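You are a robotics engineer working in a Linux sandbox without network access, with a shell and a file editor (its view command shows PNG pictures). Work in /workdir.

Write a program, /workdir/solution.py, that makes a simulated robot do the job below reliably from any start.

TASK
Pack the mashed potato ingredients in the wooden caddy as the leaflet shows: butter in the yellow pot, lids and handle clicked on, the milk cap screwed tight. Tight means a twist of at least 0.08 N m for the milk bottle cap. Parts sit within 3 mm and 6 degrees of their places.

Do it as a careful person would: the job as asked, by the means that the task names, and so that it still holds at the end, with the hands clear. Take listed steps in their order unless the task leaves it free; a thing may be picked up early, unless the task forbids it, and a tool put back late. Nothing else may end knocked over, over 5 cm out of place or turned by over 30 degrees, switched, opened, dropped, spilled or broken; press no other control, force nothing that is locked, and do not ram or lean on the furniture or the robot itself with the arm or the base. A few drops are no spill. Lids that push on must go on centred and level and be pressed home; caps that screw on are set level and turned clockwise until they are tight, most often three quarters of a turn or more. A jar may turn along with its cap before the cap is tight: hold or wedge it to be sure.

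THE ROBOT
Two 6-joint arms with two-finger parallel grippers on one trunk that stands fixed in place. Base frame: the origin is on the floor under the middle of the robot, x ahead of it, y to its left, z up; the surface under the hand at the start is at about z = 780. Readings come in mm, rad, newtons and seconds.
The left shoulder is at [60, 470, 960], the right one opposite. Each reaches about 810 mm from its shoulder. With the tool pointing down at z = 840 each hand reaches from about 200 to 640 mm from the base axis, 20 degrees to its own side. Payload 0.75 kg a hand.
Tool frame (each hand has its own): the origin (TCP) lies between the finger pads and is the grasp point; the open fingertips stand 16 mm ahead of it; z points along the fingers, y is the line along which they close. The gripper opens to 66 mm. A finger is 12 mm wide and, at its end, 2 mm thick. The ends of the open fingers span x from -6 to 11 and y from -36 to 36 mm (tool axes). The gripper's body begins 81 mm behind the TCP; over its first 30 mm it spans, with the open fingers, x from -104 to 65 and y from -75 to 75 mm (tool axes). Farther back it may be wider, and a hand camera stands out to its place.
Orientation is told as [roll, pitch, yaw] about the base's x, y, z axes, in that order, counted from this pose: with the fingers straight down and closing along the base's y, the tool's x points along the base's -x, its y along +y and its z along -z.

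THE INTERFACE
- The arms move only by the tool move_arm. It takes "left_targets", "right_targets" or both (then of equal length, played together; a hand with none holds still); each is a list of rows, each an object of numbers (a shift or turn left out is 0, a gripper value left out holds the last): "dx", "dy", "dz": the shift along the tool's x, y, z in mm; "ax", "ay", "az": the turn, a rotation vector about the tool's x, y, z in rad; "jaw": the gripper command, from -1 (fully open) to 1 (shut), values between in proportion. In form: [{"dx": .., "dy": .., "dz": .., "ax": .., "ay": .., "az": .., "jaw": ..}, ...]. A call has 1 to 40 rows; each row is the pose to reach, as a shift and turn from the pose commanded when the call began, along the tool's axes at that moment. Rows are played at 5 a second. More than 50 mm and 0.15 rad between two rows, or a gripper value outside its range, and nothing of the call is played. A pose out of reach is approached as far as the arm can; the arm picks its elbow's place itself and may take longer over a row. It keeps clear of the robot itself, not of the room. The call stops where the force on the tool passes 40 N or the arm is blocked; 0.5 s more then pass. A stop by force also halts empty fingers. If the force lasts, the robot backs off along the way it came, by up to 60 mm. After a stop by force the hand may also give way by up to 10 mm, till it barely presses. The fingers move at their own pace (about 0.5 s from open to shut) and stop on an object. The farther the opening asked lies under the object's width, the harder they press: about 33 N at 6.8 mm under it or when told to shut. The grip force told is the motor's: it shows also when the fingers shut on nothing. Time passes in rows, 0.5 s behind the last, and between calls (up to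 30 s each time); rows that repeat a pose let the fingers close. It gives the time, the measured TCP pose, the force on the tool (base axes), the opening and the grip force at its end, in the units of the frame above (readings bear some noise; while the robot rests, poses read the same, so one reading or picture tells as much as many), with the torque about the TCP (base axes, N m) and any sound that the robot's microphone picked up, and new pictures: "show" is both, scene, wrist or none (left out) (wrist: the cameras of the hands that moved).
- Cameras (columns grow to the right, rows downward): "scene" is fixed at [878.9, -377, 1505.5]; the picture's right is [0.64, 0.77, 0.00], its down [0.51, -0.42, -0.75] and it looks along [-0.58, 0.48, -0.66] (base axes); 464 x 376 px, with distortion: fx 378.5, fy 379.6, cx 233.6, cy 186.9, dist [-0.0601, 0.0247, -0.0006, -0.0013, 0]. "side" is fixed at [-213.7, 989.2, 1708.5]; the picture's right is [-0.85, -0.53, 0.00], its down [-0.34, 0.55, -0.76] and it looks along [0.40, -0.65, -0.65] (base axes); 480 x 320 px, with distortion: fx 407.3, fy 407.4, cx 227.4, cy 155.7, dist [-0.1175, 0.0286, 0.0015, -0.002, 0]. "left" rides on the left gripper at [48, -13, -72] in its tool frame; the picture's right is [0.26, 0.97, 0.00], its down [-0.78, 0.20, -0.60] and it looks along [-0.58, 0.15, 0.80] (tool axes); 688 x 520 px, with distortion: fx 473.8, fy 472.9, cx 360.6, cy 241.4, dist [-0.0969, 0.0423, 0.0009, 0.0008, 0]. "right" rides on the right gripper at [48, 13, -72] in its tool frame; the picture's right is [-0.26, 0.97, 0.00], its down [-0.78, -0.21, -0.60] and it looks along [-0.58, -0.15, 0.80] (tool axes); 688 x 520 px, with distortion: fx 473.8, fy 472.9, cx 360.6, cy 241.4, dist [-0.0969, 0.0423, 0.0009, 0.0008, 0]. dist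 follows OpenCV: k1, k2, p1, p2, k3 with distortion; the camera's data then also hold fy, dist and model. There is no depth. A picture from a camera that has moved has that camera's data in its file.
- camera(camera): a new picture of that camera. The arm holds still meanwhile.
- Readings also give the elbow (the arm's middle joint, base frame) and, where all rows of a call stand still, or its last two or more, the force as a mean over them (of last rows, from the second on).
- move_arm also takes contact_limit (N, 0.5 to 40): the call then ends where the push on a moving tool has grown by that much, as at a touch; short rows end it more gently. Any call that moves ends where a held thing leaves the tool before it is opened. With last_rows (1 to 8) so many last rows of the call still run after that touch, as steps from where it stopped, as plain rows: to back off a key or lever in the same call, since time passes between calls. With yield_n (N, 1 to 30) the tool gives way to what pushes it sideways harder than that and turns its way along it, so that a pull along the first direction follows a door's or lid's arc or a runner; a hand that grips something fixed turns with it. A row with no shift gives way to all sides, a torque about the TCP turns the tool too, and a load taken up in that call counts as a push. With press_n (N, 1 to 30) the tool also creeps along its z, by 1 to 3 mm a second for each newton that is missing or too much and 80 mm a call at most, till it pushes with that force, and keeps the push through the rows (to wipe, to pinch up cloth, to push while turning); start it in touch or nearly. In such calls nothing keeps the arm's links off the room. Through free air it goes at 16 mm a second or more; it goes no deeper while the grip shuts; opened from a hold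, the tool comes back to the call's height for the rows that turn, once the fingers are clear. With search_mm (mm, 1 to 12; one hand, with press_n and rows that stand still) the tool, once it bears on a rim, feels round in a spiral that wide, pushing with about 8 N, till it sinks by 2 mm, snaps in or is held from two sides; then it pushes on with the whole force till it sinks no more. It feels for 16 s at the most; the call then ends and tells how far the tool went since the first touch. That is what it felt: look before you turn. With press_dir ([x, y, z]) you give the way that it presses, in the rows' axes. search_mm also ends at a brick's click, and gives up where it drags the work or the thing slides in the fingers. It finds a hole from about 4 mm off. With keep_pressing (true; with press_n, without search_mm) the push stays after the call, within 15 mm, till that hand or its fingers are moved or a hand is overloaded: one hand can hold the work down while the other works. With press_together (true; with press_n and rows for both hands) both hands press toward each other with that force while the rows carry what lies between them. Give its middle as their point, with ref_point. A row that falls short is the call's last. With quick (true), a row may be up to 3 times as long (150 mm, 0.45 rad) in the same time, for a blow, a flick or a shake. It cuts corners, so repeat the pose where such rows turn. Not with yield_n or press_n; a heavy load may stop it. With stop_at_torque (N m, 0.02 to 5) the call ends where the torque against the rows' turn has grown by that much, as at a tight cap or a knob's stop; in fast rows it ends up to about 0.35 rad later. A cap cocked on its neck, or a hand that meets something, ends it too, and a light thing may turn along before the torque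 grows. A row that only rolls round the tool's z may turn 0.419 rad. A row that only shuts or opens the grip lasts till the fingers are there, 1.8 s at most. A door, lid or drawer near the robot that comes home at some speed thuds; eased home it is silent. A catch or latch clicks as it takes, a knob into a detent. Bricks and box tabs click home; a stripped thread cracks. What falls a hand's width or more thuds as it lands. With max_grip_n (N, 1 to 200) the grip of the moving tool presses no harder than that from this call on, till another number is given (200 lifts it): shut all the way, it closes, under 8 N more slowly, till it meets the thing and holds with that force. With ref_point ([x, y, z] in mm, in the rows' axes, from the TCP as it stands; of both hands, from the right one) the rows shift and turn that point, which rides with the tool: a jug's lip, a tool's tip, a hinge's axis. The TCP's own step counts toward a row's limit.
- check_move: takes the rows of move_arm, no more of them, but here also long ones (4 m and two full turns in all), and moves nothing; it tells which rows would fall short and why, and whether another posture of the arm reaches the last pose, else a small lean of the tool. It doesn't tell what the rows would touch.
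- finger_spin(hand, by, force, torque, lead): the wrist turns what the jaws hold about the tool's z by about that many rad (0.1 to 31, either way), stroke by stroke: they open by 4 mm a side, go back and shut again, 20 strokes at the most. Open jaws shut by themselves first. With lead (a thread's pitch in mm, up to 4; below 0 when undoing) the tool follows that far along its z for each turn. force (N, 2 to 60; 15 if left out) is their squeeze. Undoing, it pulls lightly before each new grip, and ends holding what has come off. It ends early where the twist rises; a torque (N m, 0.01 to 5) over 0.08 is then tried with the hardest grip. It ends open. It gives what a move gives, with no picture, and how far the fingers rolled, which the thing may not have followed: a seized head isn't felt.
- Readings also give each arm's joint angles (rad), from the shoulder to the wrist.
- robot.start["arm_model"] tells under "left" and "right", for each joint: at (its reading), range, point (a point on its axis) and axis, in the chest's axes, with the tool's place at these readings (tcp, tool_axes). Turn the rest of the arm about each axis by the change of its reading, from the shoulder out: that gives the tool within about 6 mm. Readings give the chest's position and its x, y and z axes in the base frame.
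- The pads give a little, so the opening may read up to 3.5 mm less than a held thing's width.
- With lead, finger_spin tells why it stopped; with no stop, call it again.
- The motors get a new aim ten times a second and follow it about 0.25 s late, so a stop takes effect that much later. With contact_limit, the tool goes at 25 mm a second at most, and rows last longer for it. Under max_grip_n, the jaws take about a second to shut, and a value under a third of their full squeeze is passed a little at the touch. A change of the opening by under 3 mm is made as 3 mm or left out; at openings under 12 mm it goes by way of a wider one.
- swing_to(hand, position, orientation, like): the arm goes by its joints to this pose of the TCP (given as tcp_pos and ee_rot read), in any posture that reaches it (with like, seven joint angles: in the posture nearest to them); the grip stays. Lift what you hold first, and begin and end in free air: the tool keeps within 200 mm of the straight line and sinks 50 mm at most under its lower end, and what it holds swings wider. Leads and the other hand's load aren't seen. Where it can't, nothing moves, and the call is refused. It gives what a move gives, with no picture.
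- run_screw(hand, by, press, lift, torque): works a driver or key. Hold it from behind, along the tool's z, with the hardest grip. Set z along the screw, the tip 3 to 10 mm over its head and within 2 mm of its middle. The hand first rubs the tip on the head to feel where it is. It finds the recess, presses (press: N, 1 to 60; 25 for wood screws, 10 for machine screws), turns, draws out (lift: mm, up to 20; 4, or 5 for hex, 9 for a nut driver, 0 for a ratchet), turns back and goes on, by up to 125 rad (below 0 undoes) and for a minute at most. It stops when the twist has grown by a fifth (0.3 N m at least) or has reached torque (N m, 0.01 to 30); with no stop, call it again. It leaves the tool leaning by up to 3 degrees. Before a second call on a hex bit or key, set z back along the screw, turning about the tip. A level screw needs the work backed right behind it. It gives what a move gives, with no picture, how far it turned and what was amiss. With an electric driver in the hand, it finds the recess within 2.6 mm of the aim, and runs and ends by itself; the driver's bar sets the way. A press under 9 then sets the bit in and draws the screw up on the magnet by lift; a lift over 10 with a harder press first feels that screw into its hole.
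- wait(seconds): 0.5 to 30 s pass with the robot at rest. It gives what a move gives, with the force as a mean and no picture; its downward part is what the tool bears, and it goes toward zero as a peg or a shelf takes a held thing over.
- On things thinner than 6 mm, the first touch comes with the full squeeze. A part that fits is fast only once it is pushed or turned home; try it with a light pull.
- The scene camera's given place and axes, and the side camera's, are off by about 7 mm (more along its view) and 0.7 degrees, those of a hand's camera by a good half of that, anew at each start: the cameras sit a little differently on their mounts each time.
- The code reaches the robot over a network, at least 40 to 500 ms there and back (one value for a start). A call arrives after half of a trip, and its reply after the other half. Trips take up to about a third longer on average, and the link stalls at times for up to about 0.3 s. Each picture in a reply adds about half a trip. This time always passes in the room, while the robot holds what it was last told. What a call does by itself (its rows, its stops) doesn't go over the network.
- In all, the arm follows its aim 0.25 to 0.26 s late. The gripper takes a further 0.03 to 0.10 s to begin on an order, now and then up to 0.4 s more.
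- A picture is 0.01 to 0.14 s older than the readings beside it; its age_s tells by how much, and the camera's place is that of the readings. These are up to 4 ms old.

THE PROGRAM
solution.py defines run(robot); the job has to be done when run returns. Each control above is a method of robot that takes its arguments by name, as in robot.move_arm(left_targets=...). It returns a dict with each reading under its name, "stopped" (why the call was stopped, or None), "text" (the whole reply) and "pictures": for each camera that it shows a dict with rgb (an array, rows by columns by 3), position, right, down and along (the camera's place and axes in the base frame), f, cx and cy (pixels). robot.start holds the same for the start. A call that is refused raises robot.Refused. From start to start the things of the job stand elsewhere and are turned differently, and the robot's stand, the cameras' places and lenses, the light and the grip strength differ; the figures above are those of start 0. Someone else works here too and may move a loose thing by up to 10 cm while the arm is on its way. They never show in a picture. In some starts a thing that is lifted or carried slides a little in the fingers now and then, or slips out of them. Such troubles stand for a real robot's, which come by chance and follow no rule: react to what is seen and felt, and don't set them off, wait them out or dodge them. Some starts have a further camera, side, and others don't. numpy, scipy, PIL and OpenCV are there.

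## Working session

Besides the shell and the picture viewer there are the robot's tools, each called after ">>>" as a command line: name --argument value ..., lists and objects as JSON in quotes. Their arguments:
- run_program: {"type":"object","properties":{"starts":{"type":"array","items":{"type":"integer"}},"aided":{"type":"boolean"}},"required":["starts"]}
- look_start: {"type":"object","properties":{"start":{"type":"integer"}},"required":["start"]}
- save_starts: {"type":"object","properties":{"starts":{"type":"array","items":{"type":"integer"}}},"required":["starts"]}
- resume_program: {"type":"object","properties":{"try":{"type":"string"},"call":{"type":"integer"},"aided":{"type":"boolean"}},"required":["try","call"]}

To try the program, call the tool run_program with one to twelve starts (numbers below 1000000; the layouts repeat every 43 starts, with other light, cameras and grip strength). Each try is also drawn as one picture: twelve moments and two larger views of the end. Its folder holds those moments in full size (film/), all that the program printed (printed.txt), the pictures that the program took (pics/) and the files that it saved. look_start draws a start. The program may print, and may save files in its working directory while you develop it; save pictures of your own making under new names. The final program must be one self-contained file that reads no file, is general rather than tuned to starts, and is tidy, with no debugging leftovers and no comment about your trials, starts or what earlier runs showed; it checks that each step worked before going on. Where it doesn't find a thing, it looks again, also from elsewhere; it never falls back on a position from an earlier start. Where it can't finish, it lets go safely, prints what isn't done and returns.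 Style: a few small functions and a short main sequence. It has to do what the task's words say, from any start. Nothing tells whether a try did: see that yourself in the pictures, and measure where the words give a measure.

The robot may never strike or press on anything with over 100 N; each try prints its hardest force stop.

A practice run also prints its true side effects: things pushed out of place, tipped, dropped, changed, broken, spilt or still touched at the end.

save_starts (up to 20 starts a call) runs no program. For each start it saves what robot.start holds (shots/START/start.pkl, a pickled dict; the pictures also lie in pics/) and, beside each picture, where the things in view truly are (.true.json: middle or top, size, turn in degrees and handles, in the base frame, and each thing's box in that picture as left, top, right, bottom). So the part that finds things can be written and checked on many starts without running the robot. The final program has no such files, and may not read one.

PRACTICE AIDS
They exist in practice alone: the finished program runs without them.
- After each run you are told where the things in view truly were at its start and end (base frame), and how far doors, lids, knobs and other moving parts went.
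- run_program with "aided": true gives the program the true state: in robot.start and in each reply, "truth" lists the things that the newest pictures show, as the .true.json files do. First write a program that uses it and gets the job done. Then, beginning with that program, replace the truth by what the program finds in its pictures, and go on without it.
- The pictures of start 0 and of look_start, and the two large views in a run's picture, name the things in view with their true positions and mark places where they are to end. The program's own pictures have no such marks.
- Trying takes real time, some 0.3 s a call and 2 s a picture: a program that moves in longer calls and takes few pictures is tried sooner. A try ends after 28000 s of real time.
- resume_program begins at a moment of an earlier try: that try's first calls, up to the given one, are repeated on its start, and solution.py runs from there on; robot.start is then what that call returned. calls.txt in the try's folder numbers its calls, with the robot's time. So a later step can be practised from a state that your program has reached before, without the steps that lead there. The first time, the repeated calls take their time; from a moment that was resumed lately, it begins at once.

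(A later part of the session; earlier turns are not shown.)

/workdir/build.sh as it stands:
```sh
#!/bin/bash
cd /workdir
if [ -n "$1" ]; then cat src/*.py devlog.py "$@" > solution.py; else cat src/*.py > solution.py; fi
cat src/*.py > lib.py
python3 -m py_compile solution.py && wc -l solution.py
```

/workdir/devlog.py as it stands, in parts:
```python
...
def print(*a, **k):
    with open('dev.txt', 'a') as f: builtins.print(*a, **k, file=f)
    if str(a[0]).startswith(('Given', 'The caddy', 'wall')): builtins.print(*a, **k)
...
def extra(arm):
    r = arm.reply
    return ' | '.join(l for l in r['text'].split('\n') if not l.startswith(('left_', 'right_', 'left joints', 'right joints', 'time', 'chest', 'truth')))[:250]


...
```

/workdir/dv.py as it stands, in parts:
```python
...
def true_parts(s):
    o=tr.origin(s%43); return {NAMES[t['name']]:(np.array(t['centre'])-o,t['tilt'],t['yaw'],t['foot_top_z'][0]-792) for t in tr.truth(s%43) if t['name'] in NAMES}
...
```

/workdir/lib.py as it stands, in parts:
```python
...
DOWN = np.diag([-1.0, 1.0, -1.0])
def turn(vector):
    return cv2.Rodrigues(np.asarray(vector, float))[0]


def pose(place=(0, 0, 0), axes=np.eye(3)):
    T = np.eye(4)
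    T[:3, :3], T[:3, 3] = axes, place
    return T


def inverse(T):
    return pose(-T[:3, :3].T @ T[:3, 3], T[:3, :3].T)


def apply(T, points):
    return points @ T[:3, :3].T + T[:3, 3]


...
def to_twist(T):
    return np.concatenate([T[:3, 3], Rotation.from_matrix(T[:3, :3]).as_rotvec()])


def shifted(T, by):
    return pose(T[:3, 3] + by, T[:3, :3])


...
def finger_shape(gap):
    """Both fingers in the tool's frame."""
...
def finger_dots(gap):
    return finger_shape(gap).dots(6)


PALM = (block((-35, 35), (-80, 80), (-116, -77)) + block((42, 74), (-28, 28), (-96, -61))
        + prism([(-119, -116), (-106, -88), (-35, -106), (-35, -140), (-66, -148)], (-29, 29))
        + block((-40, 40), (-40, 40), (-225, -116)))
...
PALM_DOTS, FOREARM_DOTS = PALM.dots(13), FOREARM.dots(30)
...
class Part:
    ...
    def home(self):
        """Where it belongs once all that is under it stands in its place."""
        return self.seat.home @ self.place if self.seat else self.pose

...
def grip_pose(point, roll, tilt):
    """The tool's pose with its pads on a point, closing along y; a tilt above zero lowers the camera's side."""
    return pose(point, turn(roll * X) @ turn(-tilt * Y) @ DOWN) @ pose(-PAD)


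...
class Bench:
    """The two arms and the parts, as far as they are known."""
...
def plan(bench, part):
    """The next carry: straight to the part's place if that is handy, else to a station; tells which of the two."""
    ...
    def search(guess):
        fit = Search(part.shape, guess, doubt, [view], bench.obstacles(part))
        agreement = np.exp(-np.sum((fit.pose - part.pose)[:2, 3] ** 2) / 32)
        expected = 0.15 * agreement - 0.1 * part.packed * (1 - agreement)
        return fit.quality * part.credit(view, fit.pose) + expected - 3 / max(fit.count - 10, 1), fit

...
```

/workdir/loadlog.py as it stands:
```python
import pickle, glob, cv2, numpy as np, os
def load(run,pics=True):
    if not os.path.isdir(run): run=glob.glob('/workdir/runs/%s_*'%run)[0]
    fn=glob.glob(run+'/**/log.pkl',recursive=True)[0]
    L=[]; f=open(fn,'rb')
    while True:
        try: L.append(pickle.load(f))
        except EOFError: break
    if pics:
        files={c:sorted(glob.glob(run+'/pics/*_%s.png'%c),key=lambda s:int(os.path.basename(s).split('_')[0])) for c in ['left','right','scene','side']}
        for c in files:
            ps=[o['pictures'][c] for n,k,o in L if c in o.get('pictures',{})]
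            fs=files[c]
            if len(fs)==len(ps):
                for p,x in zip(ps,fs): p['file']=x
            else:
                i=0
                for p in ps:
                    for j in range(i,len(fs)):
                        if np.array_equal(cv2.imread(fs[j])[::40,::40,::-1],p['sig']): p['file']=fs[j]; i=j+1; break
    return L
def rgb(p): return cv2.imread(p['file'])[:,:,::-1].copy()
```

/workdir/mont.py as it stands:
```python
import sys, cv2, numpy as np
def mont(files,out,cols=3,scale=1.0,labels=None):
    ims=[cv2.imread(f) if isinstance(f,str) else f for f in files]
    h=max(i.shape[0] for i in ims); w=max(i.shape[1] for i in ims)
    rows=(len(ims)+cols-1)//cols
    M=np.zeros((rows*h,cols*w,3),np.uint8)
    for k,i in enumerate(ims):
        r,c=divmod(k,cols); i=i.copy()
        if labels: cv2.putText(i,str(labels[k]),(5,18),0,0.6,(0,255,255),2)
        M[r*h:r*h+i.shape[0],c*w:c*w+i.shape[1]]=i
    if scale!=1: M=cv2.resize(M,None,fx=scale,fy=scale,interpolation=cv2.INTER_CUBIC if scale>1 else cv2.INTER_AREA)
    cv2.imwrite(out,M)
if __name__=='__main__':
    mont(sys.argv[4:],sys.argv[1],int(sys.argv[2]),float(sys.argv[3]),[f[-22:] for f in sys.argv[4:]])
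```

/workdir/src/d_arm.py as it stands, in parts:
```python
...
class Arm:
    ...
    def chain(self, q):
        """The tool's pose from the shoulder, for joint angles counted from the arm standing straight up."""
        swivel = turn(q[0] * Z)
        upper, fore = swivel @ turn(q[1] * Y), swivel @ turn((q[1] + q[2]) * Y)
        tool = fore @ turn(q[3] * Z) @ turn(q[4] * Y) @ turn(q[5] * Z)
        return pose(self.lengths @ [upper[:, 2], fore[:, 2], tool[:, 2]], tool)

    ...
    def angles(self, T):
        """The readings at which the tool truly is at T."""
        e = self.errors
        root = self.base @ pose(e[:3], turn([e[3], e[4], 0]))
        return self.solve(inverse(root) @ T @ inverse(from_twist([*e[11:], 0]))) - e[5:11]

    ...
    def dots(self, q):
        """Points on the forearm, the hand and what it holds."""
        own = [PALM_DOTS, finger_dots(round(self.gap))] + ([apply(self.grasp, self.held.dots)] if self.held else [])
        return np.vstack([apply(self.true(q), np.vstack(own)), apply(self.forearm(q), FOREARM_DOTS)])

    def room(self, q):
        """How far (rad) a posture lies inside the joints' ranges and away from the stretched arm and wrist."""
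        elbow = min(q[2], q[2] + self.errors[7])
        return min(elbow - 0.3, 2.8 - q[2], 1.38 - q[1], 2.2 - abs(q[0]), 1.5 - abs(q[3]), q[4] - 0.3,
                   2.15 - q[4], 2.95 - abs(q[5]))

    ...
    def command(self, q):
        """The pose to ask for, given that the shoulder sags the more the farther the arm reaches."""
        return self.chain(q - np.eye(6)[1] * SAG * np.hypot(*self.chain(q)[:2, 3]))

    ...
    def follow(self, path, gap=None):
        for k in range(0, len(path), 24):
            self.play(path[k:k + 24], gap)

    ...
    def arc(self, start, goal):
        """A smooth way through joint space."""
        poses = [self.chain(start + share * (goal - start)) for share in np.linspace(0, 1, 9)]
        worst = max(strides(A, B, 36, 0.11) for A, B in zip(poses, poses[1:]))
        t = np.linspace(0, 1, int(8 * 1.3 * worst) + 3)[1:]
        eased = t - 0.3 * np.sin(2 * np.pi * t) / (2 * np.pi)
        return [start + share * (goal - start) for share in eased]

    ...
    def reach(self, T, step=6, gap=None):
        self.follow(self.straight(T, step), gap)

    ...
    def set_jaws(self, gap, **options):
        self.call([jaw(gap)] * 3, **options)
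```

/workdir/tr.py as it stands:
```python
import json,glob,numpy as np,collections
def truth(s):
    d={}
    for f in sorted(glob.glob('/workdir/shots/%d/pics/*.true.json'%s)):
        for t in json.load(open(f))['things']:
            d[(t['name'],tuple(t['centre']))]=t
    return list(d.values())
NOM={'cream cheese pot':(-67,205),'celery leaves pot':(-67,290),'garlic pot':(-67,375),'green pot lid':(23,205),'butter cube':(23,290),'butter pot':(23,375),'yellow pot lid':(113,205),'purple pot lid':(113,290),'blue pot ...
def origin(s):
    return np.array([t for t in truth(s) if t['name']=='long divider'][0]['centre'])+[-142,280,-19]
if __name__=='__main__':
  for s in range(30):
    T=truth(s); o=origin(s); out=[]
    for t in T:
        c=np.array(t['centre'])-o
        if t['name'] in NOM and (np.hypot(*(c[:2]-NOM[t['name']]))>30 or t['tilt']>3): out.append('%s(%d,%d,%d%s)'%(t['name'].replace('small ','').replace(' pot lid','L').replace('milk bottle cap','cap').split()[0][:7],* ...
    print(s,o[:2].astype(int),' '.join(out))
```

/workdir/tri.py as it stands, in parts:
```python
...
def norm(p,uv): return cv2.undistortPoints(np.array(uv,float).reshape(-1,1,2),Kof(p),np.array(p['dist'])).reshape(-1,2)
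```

```bash
cd /workdir; cat > nb.py <<'E'
"""nominal bench for a start from shots/"""
from dv import *
import lib, tr, time
lib.fmt=lambda v: np.round(v,1)
def nominal(s):
    st=pickle.load(open('shots/%d/start.pkl'%s,'rb'))
    class R: start=st; Refused=Exception
    b=Bench(R); o=tr.origin(s)+[-0.5,0,0]
    for a in b.arms: a.base=pose(a.shoulder-o); a.joints=a.home.copy()
    TP=true_parts(s)
    for p in b.parts:
        if p.name in TP:
            c,tilt,yaw,z=TP[p.name]; p.pose=pose([c[0],c[1],z])
    return b,o
if __name__=='__main__':
    for s in range(42):
        b,o=nominal(s); print(s,o[:2].round(),[a.base[:3,3].round() for a in b.arms])
E
python3 nb.py
```

```text
0 [318. 100.] [array([-257.,  370.,  168.]), array([-257., -570.,  168.])]
1 [368. -50.] [array([-308.,  520.,  168.]), array([-308., -420.,  168.])]
2 [368. 100.] [array([-307.,  370.,  168.]), array([-307., -570.,  168.])]
3 [518. -50.] [array([-458.,  520.,  168.]), array([-458., -420.,  168.])]
4 [418. -50.] [array([-357.,  520.,  168.]), array([-357., -420.,  168.])]
5 [418. -50.] [array([-357.,  520.,  168.]), array([-357., -420.,  168.])]
6 [418. -50.] [array([-358.,  520.,  168.]), array([-358., -420.,  168.])]
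7 [318.   0.] [array([-257.,  470.,  168.]), array([-257., -470.,  168.])]
8 [468.  50.] [array([-408.,  420.,  168.]), array([-408., -520.,  168.])]
9 [518.  50.] [array([-458.,  420.,  168.]), array([-458., -520.,  168.])]
10 [368.   0.] [array([-308.,  470.,  168.]), array([-308., -470.,  168.])]
11 [368.   0.] [array([-308.,  470.,  168.]), array([-308., -470.,  168.])]
12 [368.  50.] [array([-308.,  420.,  168.]), array([-308., -520.,  168.])]
13 [ 518. -100.] [array([-458.,  570.,  168.]), array([-458., -370.,  168.])]
14 [318. -50.] [array([-258.,  520.,  168.]), array([-258., -420.,  168.])]
15 [318. -50.] [array([-257.,  520.,  168.]), array([-257., -420.,  168.])]
16 [468. -50.] [array([-408.,  520.,  168.]), array([-408., -420.,  168.])]
17 [468.   0.] [array([-408.,  470.,  168.]), array([-408., -470.,  168.])]
18 [468.  50.] [array([-408.,  420.,  168.]), array([-408., -520.,  168.])]
19 [418. -50.] [array([-358.,  520.,  168.]), array([-358., -420.,  168.])]
20 [368.  50.] [array([-308.,  420.,  168.]), array([-308., -520.,  168.])]
21 [318. 100.] [array([-258.,  370.,  168.]), array([-258., -570.,  168.])]
22 [468.  50.] [array([-407.,  420.,  168.]), array([-407., -520.,  168.])]
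23 [368. 100.] [array([-308.,  370.,  168.]), array([-308., -570.,  168.])]
24 [468. -50.] [array([-407.,  520.,  168.]), array([-407., -420.,  168.])]
25 [468.  50.] [array([-408.,  420.,  168.]), array([-408., -520.,  168.])]
26 [468.  50.] [array([-407.,  420.,  168.]), array([-407., -520.,  168.])]
27 [468. 100.] [array([-407.,  370.,  168.]), array([-407., -570.,  168.])]
28 [368. -50.] [array([-308.,  520.,  168.]), array([-308., -420.,  168.])]
29 [368. -50.] [array([-308.,  520.,  168.]), array([-308., -420.,  168.])]
30 [368. -50.] [array([-308.,  520.,  168.]), array([-308., -420.,  168.])]
31 [318.  50.] [array([-258.,  420.,  168.]), array([-258., -520.,  168.])]
32 [318.  50.] [array([-258.,  420.,  168.]), array([-258., -520.,  168.])]
33 [368.   0.] [array([-308.,  470.,  168.]), array([-308., -470.,  168.])]
34 [518.  50.] [array([-457.,  420.,  168.]), array([-457., -520.,  168.])]
35 [468. -50.] [array([-407.,  520.,  168.]), array([-407., -420.,  168.])]
36 [418. 100.] [array([-357.,  370.,  168.]), array([-357., -570.,  168.])]
37 [368.  50.] [array([-308.,  420.,  168.]), array([-308., -520.,  168.])]
38 [418. 100.] [array([-358.,  370.,  168.]), array([-358., -570.,  168.])]
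39 [468.   0.] [array([-408.,  470.,  168.]), array([-408., -470.,  168.])]
40 [468.   0.] [array([-407.,  470.,  168.]), array([-407., -470.,  168.])]
41 [368.   0.] [array([-307.,  470.,  168.]), array([-307., -470.,  168.])]
```

```bash
cd /workdir; P=runs/046_start32/pics; python3 mont.py v/a.png 3 0.67 $P/554_right.png $P/558_right.png $P/560_right.png $P/562_right.png $P/566_right.png $P/568_right.png $P/583_right.png $P/602_right.png $P/621_right.png
```

```text
(no output)
```

View /workdir/v/a.png

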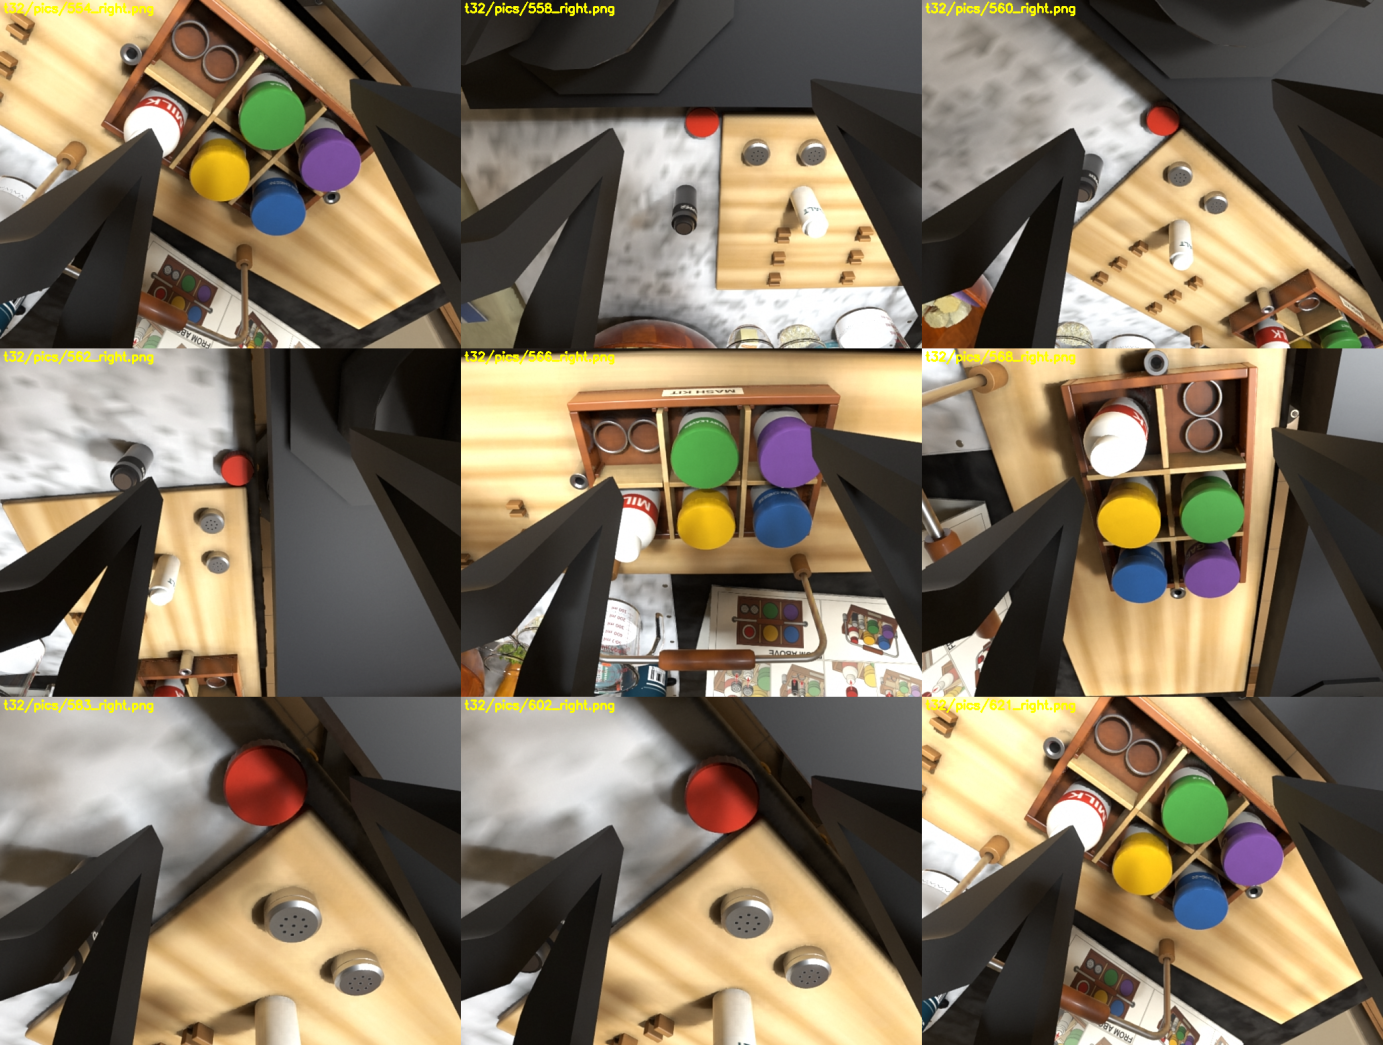

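```bash
cd /workdir; cat > p6.py <<'E'
from nb import *
b,o=nominal(32)
P={p.name:p for p in b.parts}
P['salt top'].pose=pose([-80,-330,0]); P['pepper top'].pose=pose([-80,-385,0])
for p in b.parts:
    if p.name=='milk cap': break
    p.pose=p.goal; p.packed=True
cap=P['milk cap']; print(cap.pose[:3,3])
c,d=plan(b,cap); T=c.start@c.grip
print(c.cost,d,c.arm.hand,T.round(2),c.arm.angles(T),c.arm.room(c.arm.angles(T)))
pd=apply(T,PALM_DOTS)+o; print('palm',pd.min(0),pd.max(0))
pickle.dump((T,o),open('v/cap32.pkl','wb'))
E
python3 p6.py; sed -n 440,480p runs/046_start32/calls.txt | tr '\n' ';'; python3 - <<'E'
import json
for n in (554,583,602,621): 
    d=json.load(open('/workdir/runs/046_start32/pics/%d_right.json'%n)); print(n,{k:d[k] for k in d if k in('position','along','time')})
E
```

```text
[-107. -441.  -12.]
0.10856339004126261 True right [[  -0.5    -0.87   -0.04 -104.77]
 [  -0.86    0.5    -0.08 -437.14]
 [   0.09    0.     -1.      6.65]
 [   0.      0.      0.      1.  ]] [ 0.55  0.16  2.49 -0.08  0.57 -0.43] 0.2683612225995757
palm [ 129.37 -460.38  863.08] [ 304.5  -261.22 1026.28]
440 1206.2 s move_arm;441 1208.6 s move_arm;442 1210.2 s move_arm;443 1214.4 s move_arm;444 1216.0 s move_arm;445 1217.6 s move_arm;446 1219.1 s move_arm;447 1221.3 s move_arm;448 1223.6 s move_arm;449 1227.7 s move_arm;450 1231.0 s move_arm;451 1232.0 s move_arm;452 1235.2 s move_arm;453 1237.2 s move_arm;454 1240.8 s move_arm;455 1242.5 s move_arm;456 1244.0 s move_arm;457 1245.6 s move_arm;458 1247.1 s move_arm;459 1248.5 s move_arm;460 1253.1 s move_arm;461 1254.7 s move_arm;462 1257.1 s move_arm;463 1258.1 s move_arm;464 1260.1 s move_arm;465 1265.2 s move_arm;466 1266.1 s move_arm;467 1267.8 s move_arm;468 1268.7 s move_arm;469 1269.7 s move_arm;470 1270.7 s move_arm;471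 1271.6 s move_arm;472 1272.6 s move_arm;473 1273.5 s move_arm;474 1274.5 s move_arm;475 1275.4 s move_arm;476 1276.4 s move_arm;477 1277.3 s move_arm;478 1278.3 s move_arm;479 1279.9 s move_arm;480 1281.4 s move_arm;554 {'position': [212.7, -40.1, 1101.1], 'along': [0.393, 0.3274, -0.8593]}
583 {'position': [189.3, -425.6, 918.5], 'along': [0.3495, 0.3633, -0.8636]}
602 {'position': [181.5, -432.0, 931.2], 'along': [0.3495, 0.3636, -0.8635]}
621 {'position': [213.0, -39.6, 1101.8], 'along': [0.398, 0.3279, -0.8568]}
```

```bash
cd /workdir; cat > t_p.py <<'E'


def run(robot):
    np.set_printoptions(suppress=True, precision=2, linewidth=200)
    bench = Bench(robot); arm = bench.arms[1]
    T, o = pickle.load(open('/workdir/v/cap32.pkl', 'rb'))
    for a in bench.arms: a.base = pose(a.shoulder - o)
    for a in bench.arms: a.follow(a.arc(a.joints, a.home))
    above = shifted(T, 110 * Z)
    arm.follow(arm.arc(arm.joints, arm.angles(above)))
    def check(Ts):
        back = inverse(arm.command(arm.joints + arm.lag))
        rows = [dict(zip(("dx", "dy", "dz", "ax", "ay", "az"), to_twist(back @ arm.command(arm.angles(T))).tolist())) for T in Ts]
        r = robot.check_move(right_targets=rows)
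        return r
    r = check([shifted(T, h * Z) for h in (90, 70, 50, 40, 30, 20, 10, 0)])
    builtins.print({k: v for k, v in r.items() if k != 'pictures'})
    for dx, dy in ((20, 0), (40, 0), (0, 60), (0, 120), (0, 200), (0, -80), (-30, 200), (-60, 200)):
        r = check([shifted(T, [dx, dy, h]) for h in (90, 70, 50, 40, 30, 20, 10, 0)])
        builtins.print(dx, dy, r['text'][:500])
    for h in (70, 50, 35, 20):
        try:
            arm.reach(shifted(T, h * Z))
        except Trouble as t: builtins.print(t)
        builtins.print(h, (arm.tool - T)[:3, 3], extra(arm))
    robot.move_arm(right_targets=[{}], show='both')
E
./build.sh t_p.py
```

```text
2102 solution.py
```

>>> run_program --starts '[32]' --aided true

```text
start 32: the program ran to its end; ended at 25 s after 17 calls; force stops 0; side effects: none; picture: runs/048_start32/film.png
truly, at the start (base frame, mm): long divider middle [460.0, -230.0, 811.0], turned -90.0 degrees; short divider middle [415.0, -230.0, 811.0], turned -90.0 degrees; short divider middle [370.0, -230.0, 811.0], turned -90.0 degrees; garlic pot middle [223.0, 413.0, 820.0], turned 91.0 degrees; celery leaves pot middle [253.0, 340.0, 820.0], turned -90.0 degrees; cream cheese pot middle [253.0, 255.0, 820.0], turned -90.0 degrees; butter pot middle [352.0, 439.0, 820.0], turned -156.0 degrees; butter cube middle [343.0, 340.0, 804.0], turned -78.0 degrees; small milk bottle middle [263.0, -145.0, 837.0], turned -90.0 degrees; salt shaker middle [308.0, -270.0, 823.0], turned -90.0 degrees; pepper shaker middle [314.0, -411.0, 811.0], turned -126.0 degrees; purple pot lid middle [433.0, 340.0, 798.0], turned -90.0 degrees; green pot lid middle [343.0, 255.0, 798.0], turned -90.0 degrees; blue pot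 lid middle [433.0, 425.0, 798.0], turned -90.0 degrees; yellow pot lid middle [433.0, 255.0, 798.0], turned -90.0 degrees; milk bottle cap middle [211.0, -391.0, 787.0], turned 14.0 degrees
truly, at the end (base frame, mm): long divider middle [460.0, -230.0, 811.0], turned -90.0 degrees; short divider middle [415.0, -230.0, 811.0], turned -90.0 degrees; short divider middle [370.0, -230.0, 811.0], turned -90.0 degrees; garlic pot middle [223.0, 413.0, 820.0], turned 91.0 degrees; celery leaves pot middle [253.0, 340.0, 820.0], turned -90.0 degrees; cream cheese pot middle [253.0, 255.0, 820.0], turned -90.0 degrees; butter pot middle [352.0, 439.0, 820.0], turned -156.0 degrees; butter cube middle [343.0, 340.0, 804.0], turned -78.0 degrees; small milk bottle middle [263.0, -145.0, 837.0], turned -90.0 degrees; salt shaker middle [308.0, -270.0, 823.0], turned -90.0 degrees; pepper shaker middle [314.0, -411.0, 811.0], turned -126.0 degrees; purple pot lid middle [433.0, 340.0, 798.0], turned -90.0 degrees; green pot lid middle [343.0, 255.0, 798.0], turned -90.0 degrees; blue pot lid middle [433.0, 425.0, 798.0], turned -90.0 degrees; yellow pot lid middle [433.0, 255.0, 798.0], turned -90.0 degrees; milk bottle cap middle [211.0, -391.0, 787.0], turned 14.0 degrees
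', 'centre': [343.0, 255.0, 798.0], 'size': [56.0, 56.0, 13.0], 'yaw': -90.0, 'tilt': 0, 'foot_top_z': [792.0, 805.0]}, {'name': 'blue pot lid', 'centre': [433.0, 425.0, 798.0], 'size': [56.0, 56.0, 13.0], 'yaw': -90.0, 'tilt': 0, 'foot_top_z': [792.0, 805.0]}, {'name': 'yellow pot lid', 'centre': [433.0, 255.0, 798.0], 'size': [56.0, 56.0, 13.0], 'yaw': -90.0, 'tilt': 0, 'foot_top_z': [792.0, 805.0]}, {'name': 'milk bottle cap', 'centre': [211.0, -391.0, 787.0], 'size': [35.0, 35.0, 15.0], 'yaw': 14.0, 'tilt': 0, 'foot_top_z': [780.0, 795.0]}]}
20 0 every row is in reach
40 0 every row is in reach
0 60 right hand would fall short: row 5, 6, 7, 8 (row 5: the arm would meet the robot's body; short by 11.0 mm and 0.0 rad; no clear posture reaches the last pose from here; it does with the tool turned by [0.262, 0.454, -0.035] rad about the base axes)
0 120 right hand would fall short: row 5, 6, 7, 8 (row 5: the arm would meet the robot's body; short by 10.0 mm and 0.0 rad; no clear posture reaches the last pose from here; it does with the tool turned by [0.262, 0.454, -0.035] rad about the base axes)
0 200 right hand would fall short: row 5, 6, 7, 8 (row 5: the arm would meet the robot's body; short by 8.0 mm and 0.0 rad; no clear posture reaches the last pose from here; it does with the tool turned by [0.262, 0.454, -0.035] rad about the base axes)
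0 -80 right hand would fall short: row 3, 4, 5, 6, 7, 8 (row 3: the arm would meet the robot's body; short by 11.0 mm and 0.0 rad; no clear posture reaches the last pose from here; it does with the tool turned by [0.262, 0.454, -0.035] rad about the base axes)
-30 200 right hand would fall short: row 4, 5, 6, 7, 8 (row 4: the arm would meet the robot's body; short by 8.0 mm and 0.0 rad; no clear posture reaches the last pose from here)
-60 200 right hand would fall short: row 4, 5, 6, 7, 8 (row 4: the arm would meet the robot's body; short by 8.0 mm and 0.0 rad; no clear posture reaches the last pose from here)
70 [ 0.97  2.24 69.75] 
50 [ 0.57 -0.66 53.75] right hand out of reach, approached as far as the arm can: row 5 (row 5: the arm would meet the robot's body; short by 3.0 mm and 0.0 rad)
35 [ 0.27 -0.76 53.65] right hand out of reach, approached as far as the arm can: row 1 (row 1: the arm would meet the robot's body; short by 8.0 mm and 0.017 rad)
20 [ 0.07 -0.86 53.45] right hand out of reach, approached as far as the arm can: row 1 (row 1: the arm would meet the robot's body; short by 6.0 mm and 0.0 rad)
```

```bash
cd /workdir; cat > t_p.py <<'E'


def run(robot):
    import re
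    robot.start.pop('truth', None)
    bench = Bench(robot); out = []
    for a in bench.arms: a.base = pose(a.shoulder)
    for a in bench.arms: a.follow(a.arc(a.joints, a.home))
    arm = bench.arms[1]; rnd = np.random.default_rng(1)
    for y in (-120, -300, -400, -470, -560):
        arm.follow(arm.arc(arm.joints, arm.angles(pose([330, y, 920], DOWN))))
        back = inverse(arm.command(arm.joints + arm.lag))
        for k in range(70):
            z = rnd.choice([787, 799, 815, 836, 870]); yaw = rnd.uniform(-2.4, 2.4); tilt = rnd.choice([0, 0, 1, -1]) * rnd.uniform(0, 0.7)
            R = turn(yaw * Z) @ turn(-tilt * Y) @ DOWN
            Ts = [pose([x, y, z], R) for x in np.arange(310, 151, -4)]
            Ts = list(takewhile(lambda T: arm.room(arm.angles(T)) > 0, Ts))
            if len(Ts) < 10: continue
            rows = [dict(zip(("dx", "dy", "dz", "ax", "ay", "az"), to_twist(back @ arm.chain(arm.angles(T))).tolist())) for T in Ts]
            out.append((Ts, robot.check_move(right_targets=rows)['text']))
        pickle.dump(out, open('probe.pkl', 'wb'))
    builtins.print(len(out))
E
./build.sh t_p.py
```

```text
2098 solution.py
```

>>> run_program --starts '[32]' --aided true

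```text
start 32: the program ran to its end; ended at 115 s after 346 calls; force stops 0; side effects: none; picture: runs/049_start32/film.png
truly, at the start (base frame, mm): long divider middle [460.0, -230.0, 811.0], turned -90.0 degrees; short divider middle [415.0, -230.0, 811.0], turned -90.0 degrees; short divider middle [370.0, -230.0, 811.0], turned -90.0 degrees; garlic pot middle [223.0, 413.0, 820.0], turned 91.0 degrees; celery leaves pot middle [253.0, 340.0, 820.0], turned -90.0 degrees; cream cheese pot middle [253.0, 255.0, 820.0], turned -90.0 degrees; butter pot middle [352.0, 439.0, 820.0], turned -156.0 degrees; butter cube middle [343.0, 340.0, 804.0], turned -78.0 degrees; small milk bottle middle [263.0, -145.0, 837.0], turned -90.0 degrees; salt shaker middle [308.0, -270.0, 823.0], turned -90.0 degrees; pepper shaker middle [314.0, -411.0, 811.0], turned -126.0 degrees; purple pot lid middle [433.0, 340.0, 798.0], turned -90.0 degrees; green pot lid middle [343.0, 255.0, 798.0], turned -90.0 degrees; blue pot lid middle [433.0, 425.0, 798.0], turned -90.0 degrees; yellow pot lid middle [433.0, 255.0, 798.0], turned -90.0 degrees; milk bottle cap middle [211.0, -391.0, 787.0], turned 14.0 degrees
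truly, at the end (base frame, mm): long divider middle [460.0, -230.0, 811.0], turned -90.0 degrees; short divider middle [415.0, -230.0, 811.0], turned -90.0 degrees; short divider middle [370.0, -230.0, 811.0], turned -90.0 degrees; garlic pot middle [223.0, 413.0, 820.0], turned 91.0 degrees; celery leaves pot middle [253.0, 340.0, 820.0], turned -90.0 degrees; cream cheese pot middle [253.0, 255.0, 820.0], turned -90.0 degrees; butter pot middle [352.0, 439.0, 820.0], turned -156.0 degrees; butter cube middle [343.0, 340.0, 804.0], turned -78.0 degrees; small milk bottle middle [263.0, -145.0, 837.0], turned -90.0 degrees; salt shaker middle [308.0, -270.0, 823.0], turned -90.0 degrees; pepper shaker middle [314.0, -411.0, 811.0], turned -126.0 degrees; purple pot lid middle [433.0, 340.0, 798.0], turned -90.0 degrees; green pot lid middle [343.0, 255.0, 798.0], turned -90.0 degrees; blue pot lid middle [433.0, 425.0, 798.0], turned -90.0 degrees; yellow pot lid middle [433.0, 255.0, 798.0], turned -90.0 degrees; milk bottle cap middle [211.0, -391.0, 787.0], turned 14.0 degrees
339
```

```bash
cd /workdir; cat > p7.py <<'E'
from nb import *
import re
out=pickle.load(open('runs/049_start32/probe.pkl','rb'))
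b,o=nominal(32); arm=b.arms[1]; arm.base=pose(arm.shoulder)
rows=[]
why=collections=None
import collections
C=collections.Counter()
for Ts,t in out:
    m=re.search(r'\(row (\d+): ([^;]*); short by ([\d.]+)',t)
    if not m: rows.append((Ts[-1],False,'')); C['ok']+=1; continue
    k=int(m.group(1))-1; C[m.group(2)]+=1
    rows.append((shifted(Ts[k],float(m.group(3))*X) if k else Ts[0],True,m.group(2)+' r%d s%s'%(k,m.group(3))))
print(C)
pickle.dump(rows,open('v/probe.pkl','wb'))
for y in (-120,-470):
  for z in (787,799,815,836,870):
    print(y,z,sorted([(round(float(np.degrees(np.arctan2(-T[1,0],-T[0,0])))),round(float(np.degrees(np.arcsin(T[2,0])))),round(T[0,3])*(1 if f else -1)) for T,f,w in rows if T[1,3]==y and T[2,3]==z]))
E
python3 p7.py
```

```text
Counter({"the arm would meet the robot's body": 307, 'ok': 32})
-120 787 [(-102, -15, -238), (-101, 0, 236), (-88, -16, 235), (-82, 0, 236), (-79, 0, 237), (-51, 0, 237), (-35, 0, 230), (-30, 39, 207), (-27, 12, 213), (-4, 0, 205), (42, -17, 245), (45, 0, 235), (70, 0, 238), (76, 32, 229), (80, 0, 237), (88, 0, 234), (130, 0, 235)]
-120 799 [(-67, 0, 233), (-66, -34, 250), (-25, 22, 203), (-21, 24, 201), (1, 0, 194), (12, 0, 204), (39, 0, 224), (64, 24, 226), (74, 0, 233), (78, 0, 234), (84, -25, -254), (92, -11, 231), (93, -29, 231)]
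-120 815 [(-106, -25, -274), (-65, 0, 225), (-65, 34, 219), (-34, 0, 214), (-29, 0, 211), (-16, -8, 206), (-14, 0, 201), (3, -30, 208), (8, 0, 196), (31, 37, 208), (38, 0, 217), (72, 0, 225), (124, -6, 222)]
-120 836 [(-85, 32, 216), (-76, 0, 216), (-71, 10, 215), (-30, 0, 203), (27, 37, 206), (37, 0, 207), (62, 22, 214), (104, 19, 216)]
-120 870 [(-96, 19, -154), (-93, 0, -154), (-65, 0, -154), (-52, 17, -154), (0, -3, -154), (7, 6, -154), (36, 32, -154), (39, 0, -154), (48, 0, -154), (78, -12, -154), (79, 0, -154), (106, 26, -154), (134, 0, -154)]
-470 787 [(-108, 38, 262), (-101, 0, 242), (-68, 0, 244), (-4, 2, 226), (27, 0, 232), (80, -40, 259), (89, 0, 242), (102, -11, 243), (111, 1, 244), (117, -2, 243), (125, 3, 243)]
-470 799 [(-120, -34, 223), (-72, 32, 229), (-56, 0, 239), (-31, 34, 209), (-15, 0, 222), (-5, 0, 226), (3, 0, 226), (26, 0, 229), (48, 0, 230), (58, 0, 237), (84, 0, 241), (84, 19, 238), (102, 0, 240), (117, 0, 242), (130, 0, 237)]
-470 815 [(-116, -37, 220), (-88, 0, 237), (-87, -33, 241), (-62, 0, 236), (-58, 0, 234), (-48, 0, 231), (-21, 0, 214), (28, -26, 259), (57, 35, 218), (65, 0, 232), (66, 0, 232), (114, 0, 237)]
-470 836 [(-105, 0, 227), (-100, 0, 227), (-61, 0, 227), (-46, 14, 217), (-42, 0, 225), (-15, 29, 201), (-1, 0, 199), (25, 0, 209), (33, 0, 217), (75, 0, 228), (83, -16, 231), (106, 0, 225), (128, 0, 227)]
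-470 870 [(-125, 0, 208), (-97, 35, 225), (-78, -28, 220), (-56, 0, 212), (-50, 0, 211), (-31, 0, 202), (-18, 0, 193), (22, 0, 193), (34, -23, 219), (52, 0, 208), (58, 8, 208), (60, 0, 209), (66, 39, 205), (84, 11, 210), (88, -37, 222), (93, 0, 212), (108, 39, 229), (116, 17, 216), (130, 0, 211)]
```

```bash
cd /workdir; cat > p8.py <<'E'
from nb import *
from scipy.optimize import least_squares
rows=pickle.load(open('v/probe.pkl','rb'))
F=[T for T,f,w in rows if f and ' r0 ' not in w]; OK=[T for T,f,w in rows if not f]
D=np.vstack([PALM_DOTS,finger_dots(66)]); nf=len(PALM_DOTS)
def sdbox(P,X0,Z0):
    d=np.c_[P[:,0]-X0,P[:,2]-Z0]; return np.linalg.norm(np.maximum(d,0),axis=1)+np.minimum(d.max(1),0)
def sdcyl(P,R,Z1):
    d=np.c_[np.hypot(P[:,0]-60,P[:,1]+470)-R,P[:,2]-Z1]; return np.linalg.norm(np.maximum(d,0),axis=1)+np.minimum(d.max(1),0)
PF=[apply(T,D) for T in F]
def res(p): return np.array([min(sdbox(P,p[0],p[1]).min(),sdcyl(P,p[2],p[3]).min())-p[4] for P in PF])
for p0 in ([180,820,100,900,15],[170,800,90,860,25],[180,820,80,1000,15]):
    r=least_squares(res,p0,loss='soft_l1',f_scale=2); e=res(r.x); print(r.x,np.percentile(e,[0,5,25,50,75,95,100]))
for T,x in zip(F,e):
    if abs(x)>6: print(T[:3,3].round(),round(float(np.degrees(np.arctan2(-T[1,0],-T[0,0])))),round(float(np.degrees(np.arcsin(T[2,0])))),round(x,1))
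E
python3 p8.py | head -90
```

```text
[201.25 848.45 117.65 920.67 -21.09] [-28.4   -7.57  -2.54   0.1    2.15   7.14  15.84]
[186.19 837.33 117.98 879.97  -7.43] [-30.94  -9.48  -2.     0.01   2.21   5.34  11.55]
[195.97 842.97  93.66 962.19 -15.22] [-28.79 -11.52  -2.52   0.03   2.29   7.03  16.74]
[ 253. -300.  787.] -33 -27 -20.2
[ 166. -400.  870.] 20 -5 -23.0
[ 183. -400.  870.] 61 0 -13.3
[ 199. -400.  870.] 128 -31 7.1
[ 218. -400.  836.] -34 0 6.4
[ 222. -400.  836.] -39 -3 7.0
[ 188. -400.  870.] 64 16 7.8
[ 225. -400.  836.] -40 -9 6.4
[ 204. -400.  815.] -1 -8 -7.2
[ 207. -400.  870.] -4 -32 -18.4
[ 199. -400.  870.] -45 28 8.1
[ 226. -400.  815.] -128 0 -8.1
[ 168. -400.  870.] 17 0 -16.0
[ 259. -400.  815.] 116 38 -7.5
[ 193. -470.  870.] 22 0 -16.0
[ 199. -470.  836.] -1 0 -13.4
[ 234. -470.  815.] -58 0 7.0
[ 226. -470.  799.] -5 0 13.1
[ 259. -470.  815.] 28 -26 8.2
[ 236. -470.  815.] -62 0 7.1
[ 202. -470.  870.] -31 0 -12.7
[ 227. -470.  836.] -100 0 6.3
[ 219. -470.  870.] 34 -23 -11.9
[ 229. -470.  799.] 26 0 7.0
[ 237. -470.  815.] 114 0 7.9
[ 231. -470.  836.] 83 -16 7.6
[ 231. -470.  815.] -48 0 7.0
[ 225. -470.  836.] -42 0 7.7
[ 227. -470.  836.] 128 0 6.9
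[ 209. -470.  836.] 25 0 -8.2
[ 226. -470.  787.] -4 2 16.1
[ 205. -470.  870.] 66 39 16.7
[ 193. -470.  870.] -18 0 -16.0
[ 226. -470.  799.] 3 0 13.3
[ 216. -470.  870.] 116 17 -13.2
[ 237. -470.  815.] -88 0 7.1
[ 193. -560.  870.] 100 15 -10.7
[ 170. -560.  870.] -9 0 -12.8
[ 209. -560.  836.] 131 0 -13.9
[ 172. -560.  870.] -5 0 -9.7
[ 188. -560.  870.] 32 21 7.4
[ 216. -560.  870.] -42 -33 -15.5
[ 163. -560.  870.] 125 0 11.0
[ 209. -560.  799.] -39 30 -6.1
[ 254. -560.  787.] -132 35 -28.8
[ 228. -560.  815.] 133 0 -8.8
[ 210. -560.  799.] 43 37 -6.4
[ 158. -560.  870.] -23 0 -16.0
```

```bash
cd /workdir; cat > t_p.py <<'E'


def run(robot):
    import re
    robot.start.pop('truth', None)
    bench = Bench(robot); out = []
    for a in bench.arms: a.base = pose(a.shoulder)
    for a in bench.arms: a.follow(a.arc(a.joints, a.home))
    arm = bench.arms[1]; rnd = np.random.default_rng(1)
    for gap in (66, 45, 20):
      arm.set_jaws(gap)
      for y in (-200, -391):
        arm.follow(arm.arc(arm.joints, arm.angles(pose([330, y, 920], DOWN))))
        back = inverse(arm.command(arm.joints + arm.lag))
        for yaw, tilt in product(np.radians([-90, -40, -20, 0, 20, 40, 90]), np.radians([-15, 0, 15, 30])):
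            Ts = [pose([x, y, 780], turn(yaw * Z)) @ grip_pose(9 * Z, 0, tilt) for x in np.arange(270, 151, -3)]
            Ts = list(takewhile(lambda T: arm.room(arm.angles(T)) > 0, Ts))
            if len(Ts) < 3: continue
            rows = [dict(zip(("dx", "dy", "dz", "ax", "ay", "az"), to_twist(back @ arm.chain(arm.angles(T))).tolist())) for T in Ts]
            t = robot.check_move(right_targets=rows)['text']
            m = re.search(r'\(row (\d+): ([^;]*); short by ([\d.]+)', t)
            out.append((gap, y, round(np.degrees(yaw)), round(np.degrees(tilt)), 270 - 3 * (int(m.group(1)) - 1) + float(m.group(3)) if m else -(270 - 3 * len(Ts) + 3)))
        pickle.dump(out, open('probe.pkl', 'wb'))
    builtins.print(len(out))
E
./build.sh t_p.py
```

```text
2100 solution.py
```

>>> run_program --starts '[32]' --aided true

```text
start 32: the program ran to its end; ended at 74 s after 158 calls; force stops 0; side effects: none; picture: runs/050_start32/film.png
truly, at the start (base frame, mm): long divider middle [460.0, -230.0, 811.0], turned -90.0 degrees; short divider middle [415.0, -230.0, 811.0], turned -90.0 degrees; short divider middle [370.0, -230.0, 811.0], turned -90.0 degrees; garlic pot middle [223.0, 413.0, 820.0], turned 91.0 degrees; celery leaves pot middle [253.0, 340.0, 820.0], turned -90.0 degrees; cream cheese pot middle [253.0, 255.0, 820.0], turned -90.0 degrees; butter pot middle [352.0, 439.0, 820.0], turned -156.0 degrees; butter cube middle [343.0, 340.0, 804.0], turned -78.0 degrees; small milk bottle middle [263.0, -145.0, 837.0], turned -90.0 degrees; salt shaker middle [308.0, -270.0, 823.0], turned -90.0 degrees; pepper shaker middle [314.0, -411.0, 811.0], turned -126.0 degrees; purple pot lid middle [433.0, 340.0, 798.0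], turned -90.0 degrees; green pot lid middle [343.0, 255.0, 798.0], turned -90.0 degrees; blue pot lid middle [433.0, 425.0, 798.0], turned -90.0 degrees; yellow pot lid middle [433.0, 255.0, 798.0], turned -90.0 degrees; milk bottle cap middle [211.0, -391.0, 787.0], turned 14.0 degrees
truly, at the end (base frame, mm): long divider middle [460.0, -230.0, 811.0], turned -90.0 degrees; short divider middle [415.0, -230.0, 811.0], turned -90.0 degrees; short divider middle [370.0, -230.0, 811.0], turned -90.0 degrees; garlic pot middle [223.0, 413.0, 820.0], turned 91.0 degrees; celery leaves pot middle [253.0, 340.0, 820.0], turned -90.0 degrees; cream cheese pot middle [253.0, 255.0, 820.0], turned -90.0 degrees; butter pot middle [352.0, 439.0, 820.0], turned -156.0 degrees; butter cube middle [343.0, 340.0, 804.0], turned -78.0 degrees; small milk bottle middle [263.0, -145.0, 837.0], turned -90.0 degrees; salt shaker middle [308.0, -270.0, 823.0], turned -90.0 degrees; pepper shaker middle [314.0, -411.0, 811.0], turned -126.0 degrees; purple pot lid middle [433.0, 340.0, 798.0], turned -90.0 degrees; green pot lid middle [343.0, 255.0, 798.0], turned -90.0 degrees; blue pot lid middle [433.0, 425.0, 798.0], turned -90.0 degrees; yellow pot lid middle [433.0, 255.0, 798.0], turned -90.0 degrees; milk bottle cap middle [211.0, -391.0, 787.0], turned 14.0 degrees
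147
```

```bash
cd /workdir; python3 - <<'E'
import pickle,glob
o=pickle.load(open(sorted(glob.glob('runs/*_start32/probe.pkl'))[-1],'rb'))
D={r[:4]:r[4] for r in o}
for y in (-200,-391):
  for tilt in (-15,0,15,30):
    for g in (66,45,20): print(y,tilt,g,[D.get((g,y,yaw,tilt)) for yaw in (-90,-40,-20,0,20,40,90)])
E
```

```text
-200 -15 66 [234.0, 214.0, 197.0, 183.0, 198.0, 215.0, 234.0]
-200 -15 45 [222.0, 206.0, 194.0, 182.0, 194.0, 206.0, 222.0]
-200 -15 20 [210.0, 199.0, 190.0, 183.0, 190.0, 200.0, 210.0]
-200 0 66 [233.0, 224.0, 209.0, 190.0, 209.0, 224.0, 233.0]
-200 0 45 [220.0, 216.0, 205.0, 190.0, 205.0, 216.0, 220.0]
-200 0 20 [209.0, 208.0, 201.0, 190.0, 201.0, 208.0, 209.0]
-200 15 66 [234.0, 237.0, 226.0, 210.0, 226.0, 237.0, 234.0]
-200 15 45 [222.0, 229.0, 222.0, 207.0, 221.0, 229.0, 222.0]
-200 15 20 [210.0, 224.0, 220.0, 210.0, 220.0, 224.0, 210.0]
-200 30 66 [235.0, 253.0, 259.0, 268.0, 267.0, None, 235.0]
-200 30 45 [224.0, 245.0, 254.0, 264.0, 263.0, None, -222]
-200 30 20 [212.0, 238.0, 259.0, 268.0, 267.0, None, -222]
-391 -15 66 [241.0, 214.0, 198.0, 183.0, 198.0, 215.0, 234.0]
-391 -15 45 [242.0, 208.0, 195.0, 184.0, 195.0, 208.0, 224.0]
-391 -15 20 [241.0, 204.0, 189.0, 183.0, 189.0, 199.0, 210.0]
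-391 0 66 [233.0, 224.0, 210.0, 191.0, 210.0, 224.0, 233.0]
-391 0 45 [233.0, 224.0, 207.0, 193.0, 210.0, 218.0, 227.0]
-391 0 20 [231.0, 222.0, 201.0, 190.0, 207.0, 213.0, 225.0]
-391 15 66 [234.0, 238.0, 228.0, None, None, None, 238.0]
-391 15 45 [224.0, 238.0, 225.0, None, None, None, 238.0]
-391 15 20 [210.0, 237.0, 223.0, None, None, None, 237.0]
-391 30 66 [235.0, 253.0, 260.0, None, None, None, 243.0]
-391 30 45 [225.0, 253.0, 262.0, None, None, None, 244.0]
-391 30 20 [211.0, 251.0, 258.0, None, None, None, 242.0]
```

```bash
cd /workdir; cat > p8.py <<'E'
from nb import *
from scipy.optimize import least_squares
rows=pickle.load(open('v/probe.pkl','rb'))
F=[T for T,f,w in rows if f and ' r0 ' not in w]
o=pickle.load(open('runs/050_start32/probe.pkl','rb'))
F+=[pose([x,y,780],turn(np.radians(yaw)*Z))@grip_pose(9*Z,0,np.radians(t)) for g,y,yaw,t,x in o if g==66 and 0<x<266]
D=np.vstack([PALM.dots(30),finger_shape(66).dots(12)]); print(len(D))
PF=[apply(T,D)-[60,-470,960] for T in F]
def res(p): return np.array([min(np.maximum(P[:,0]-p[0],P[:,2]-p[1]).min(),np.maximum(np.hypot(P[:,0],P[:,1])-p[2],P[:,2]-p[3]).min()) for P in PF])
for p0 in ([120,-130,100,-60],[125,-120,110,-90],[120,-130,90,0],[120,-130,90,100]):
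    r=least_squares(res,p0,loss='soft_l1',f_scale=2); e=res(r.x); print(r.x,np.percentile(e,[0,5,25,50,75,95,99,100]))
for T,x in zip(F,e):
    if x>8: print(T[:3,3].round(),round(float(np.degrees(np.arctan2(-T[1,0],-T[0,0])))),round(float(np.degrees(np.arcsin(T[2,0])))),round(x,1))
for yaw in (-40,-20,0,20,40):
    print(yaw,[round(min(np.maximum(P[:,0]-r.x[0],P[:,2]-r.x[1]).min(),np.maximum(np.hypot(P[:,0],P[:,1])-r.x[2],P[:,2]-r.x[3]).min())) for t in (-25,-15,0,15) for P in [apply(pose([211,-391,780],turn(np.radians(yaw)*Z))@grip_pose(9*Z,0,np.radians(t)),D)-[60,-470,960]]])
E
python3 p8.py | head -90
```

```text
345
[ 120.72 -133.1    95.5   -55.43] [-27.94 -10.77  -2.35  -0.1    2.54   6.58   8.53  16.89]
[ 116.1  -120.79  111.86  -88.  ] [-35.99 -12.    -1.61   0.15   1.61   5.08   9.84  12.06]
[ 121.1  -132.68   81.57  -12.93] [-28.36 -12.03  -2.33  -0.07   2.45   7.34  11.06  13.6 ]
[ 121.1  -132.68   81.57  -12.93] [-28.36 -12.03  -2.33  -0.07   2.45   7.34  11.06  13.6 ]
[ 218. -300.  836.] 121 1 8.0
[ 219. -400.  836.] 122 0 9.4
[ 220. -400.  836.] 111 29 8.2
[ 226. -470.  799.] -5 0 10.0
[ 259. -470.  815.] 28 -26 10.6
[ 229. -470.  799.] 26 0 8.4
[ 231. -470.  836.] 83 -16 8.1
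[ 242. -470.  799.] 117 0 9.7
[ 225. -470.  836.] -42 0 11.2
[ 226. -470.  787.] -4 2 12.8
[ 205. -470.  870.] 66 39 13.6
[ 226. -470.  799.] 3 0 12.0
[ 163. -560.  870.] 125 0 10.9
-40 [-1, -4, -10, -14]
-20 [12, 8, -1, -12]
0 [23, 24, 12, -6]
20 [12, 8, -1, -8]
40 [-1, -4, -10, -14]
```

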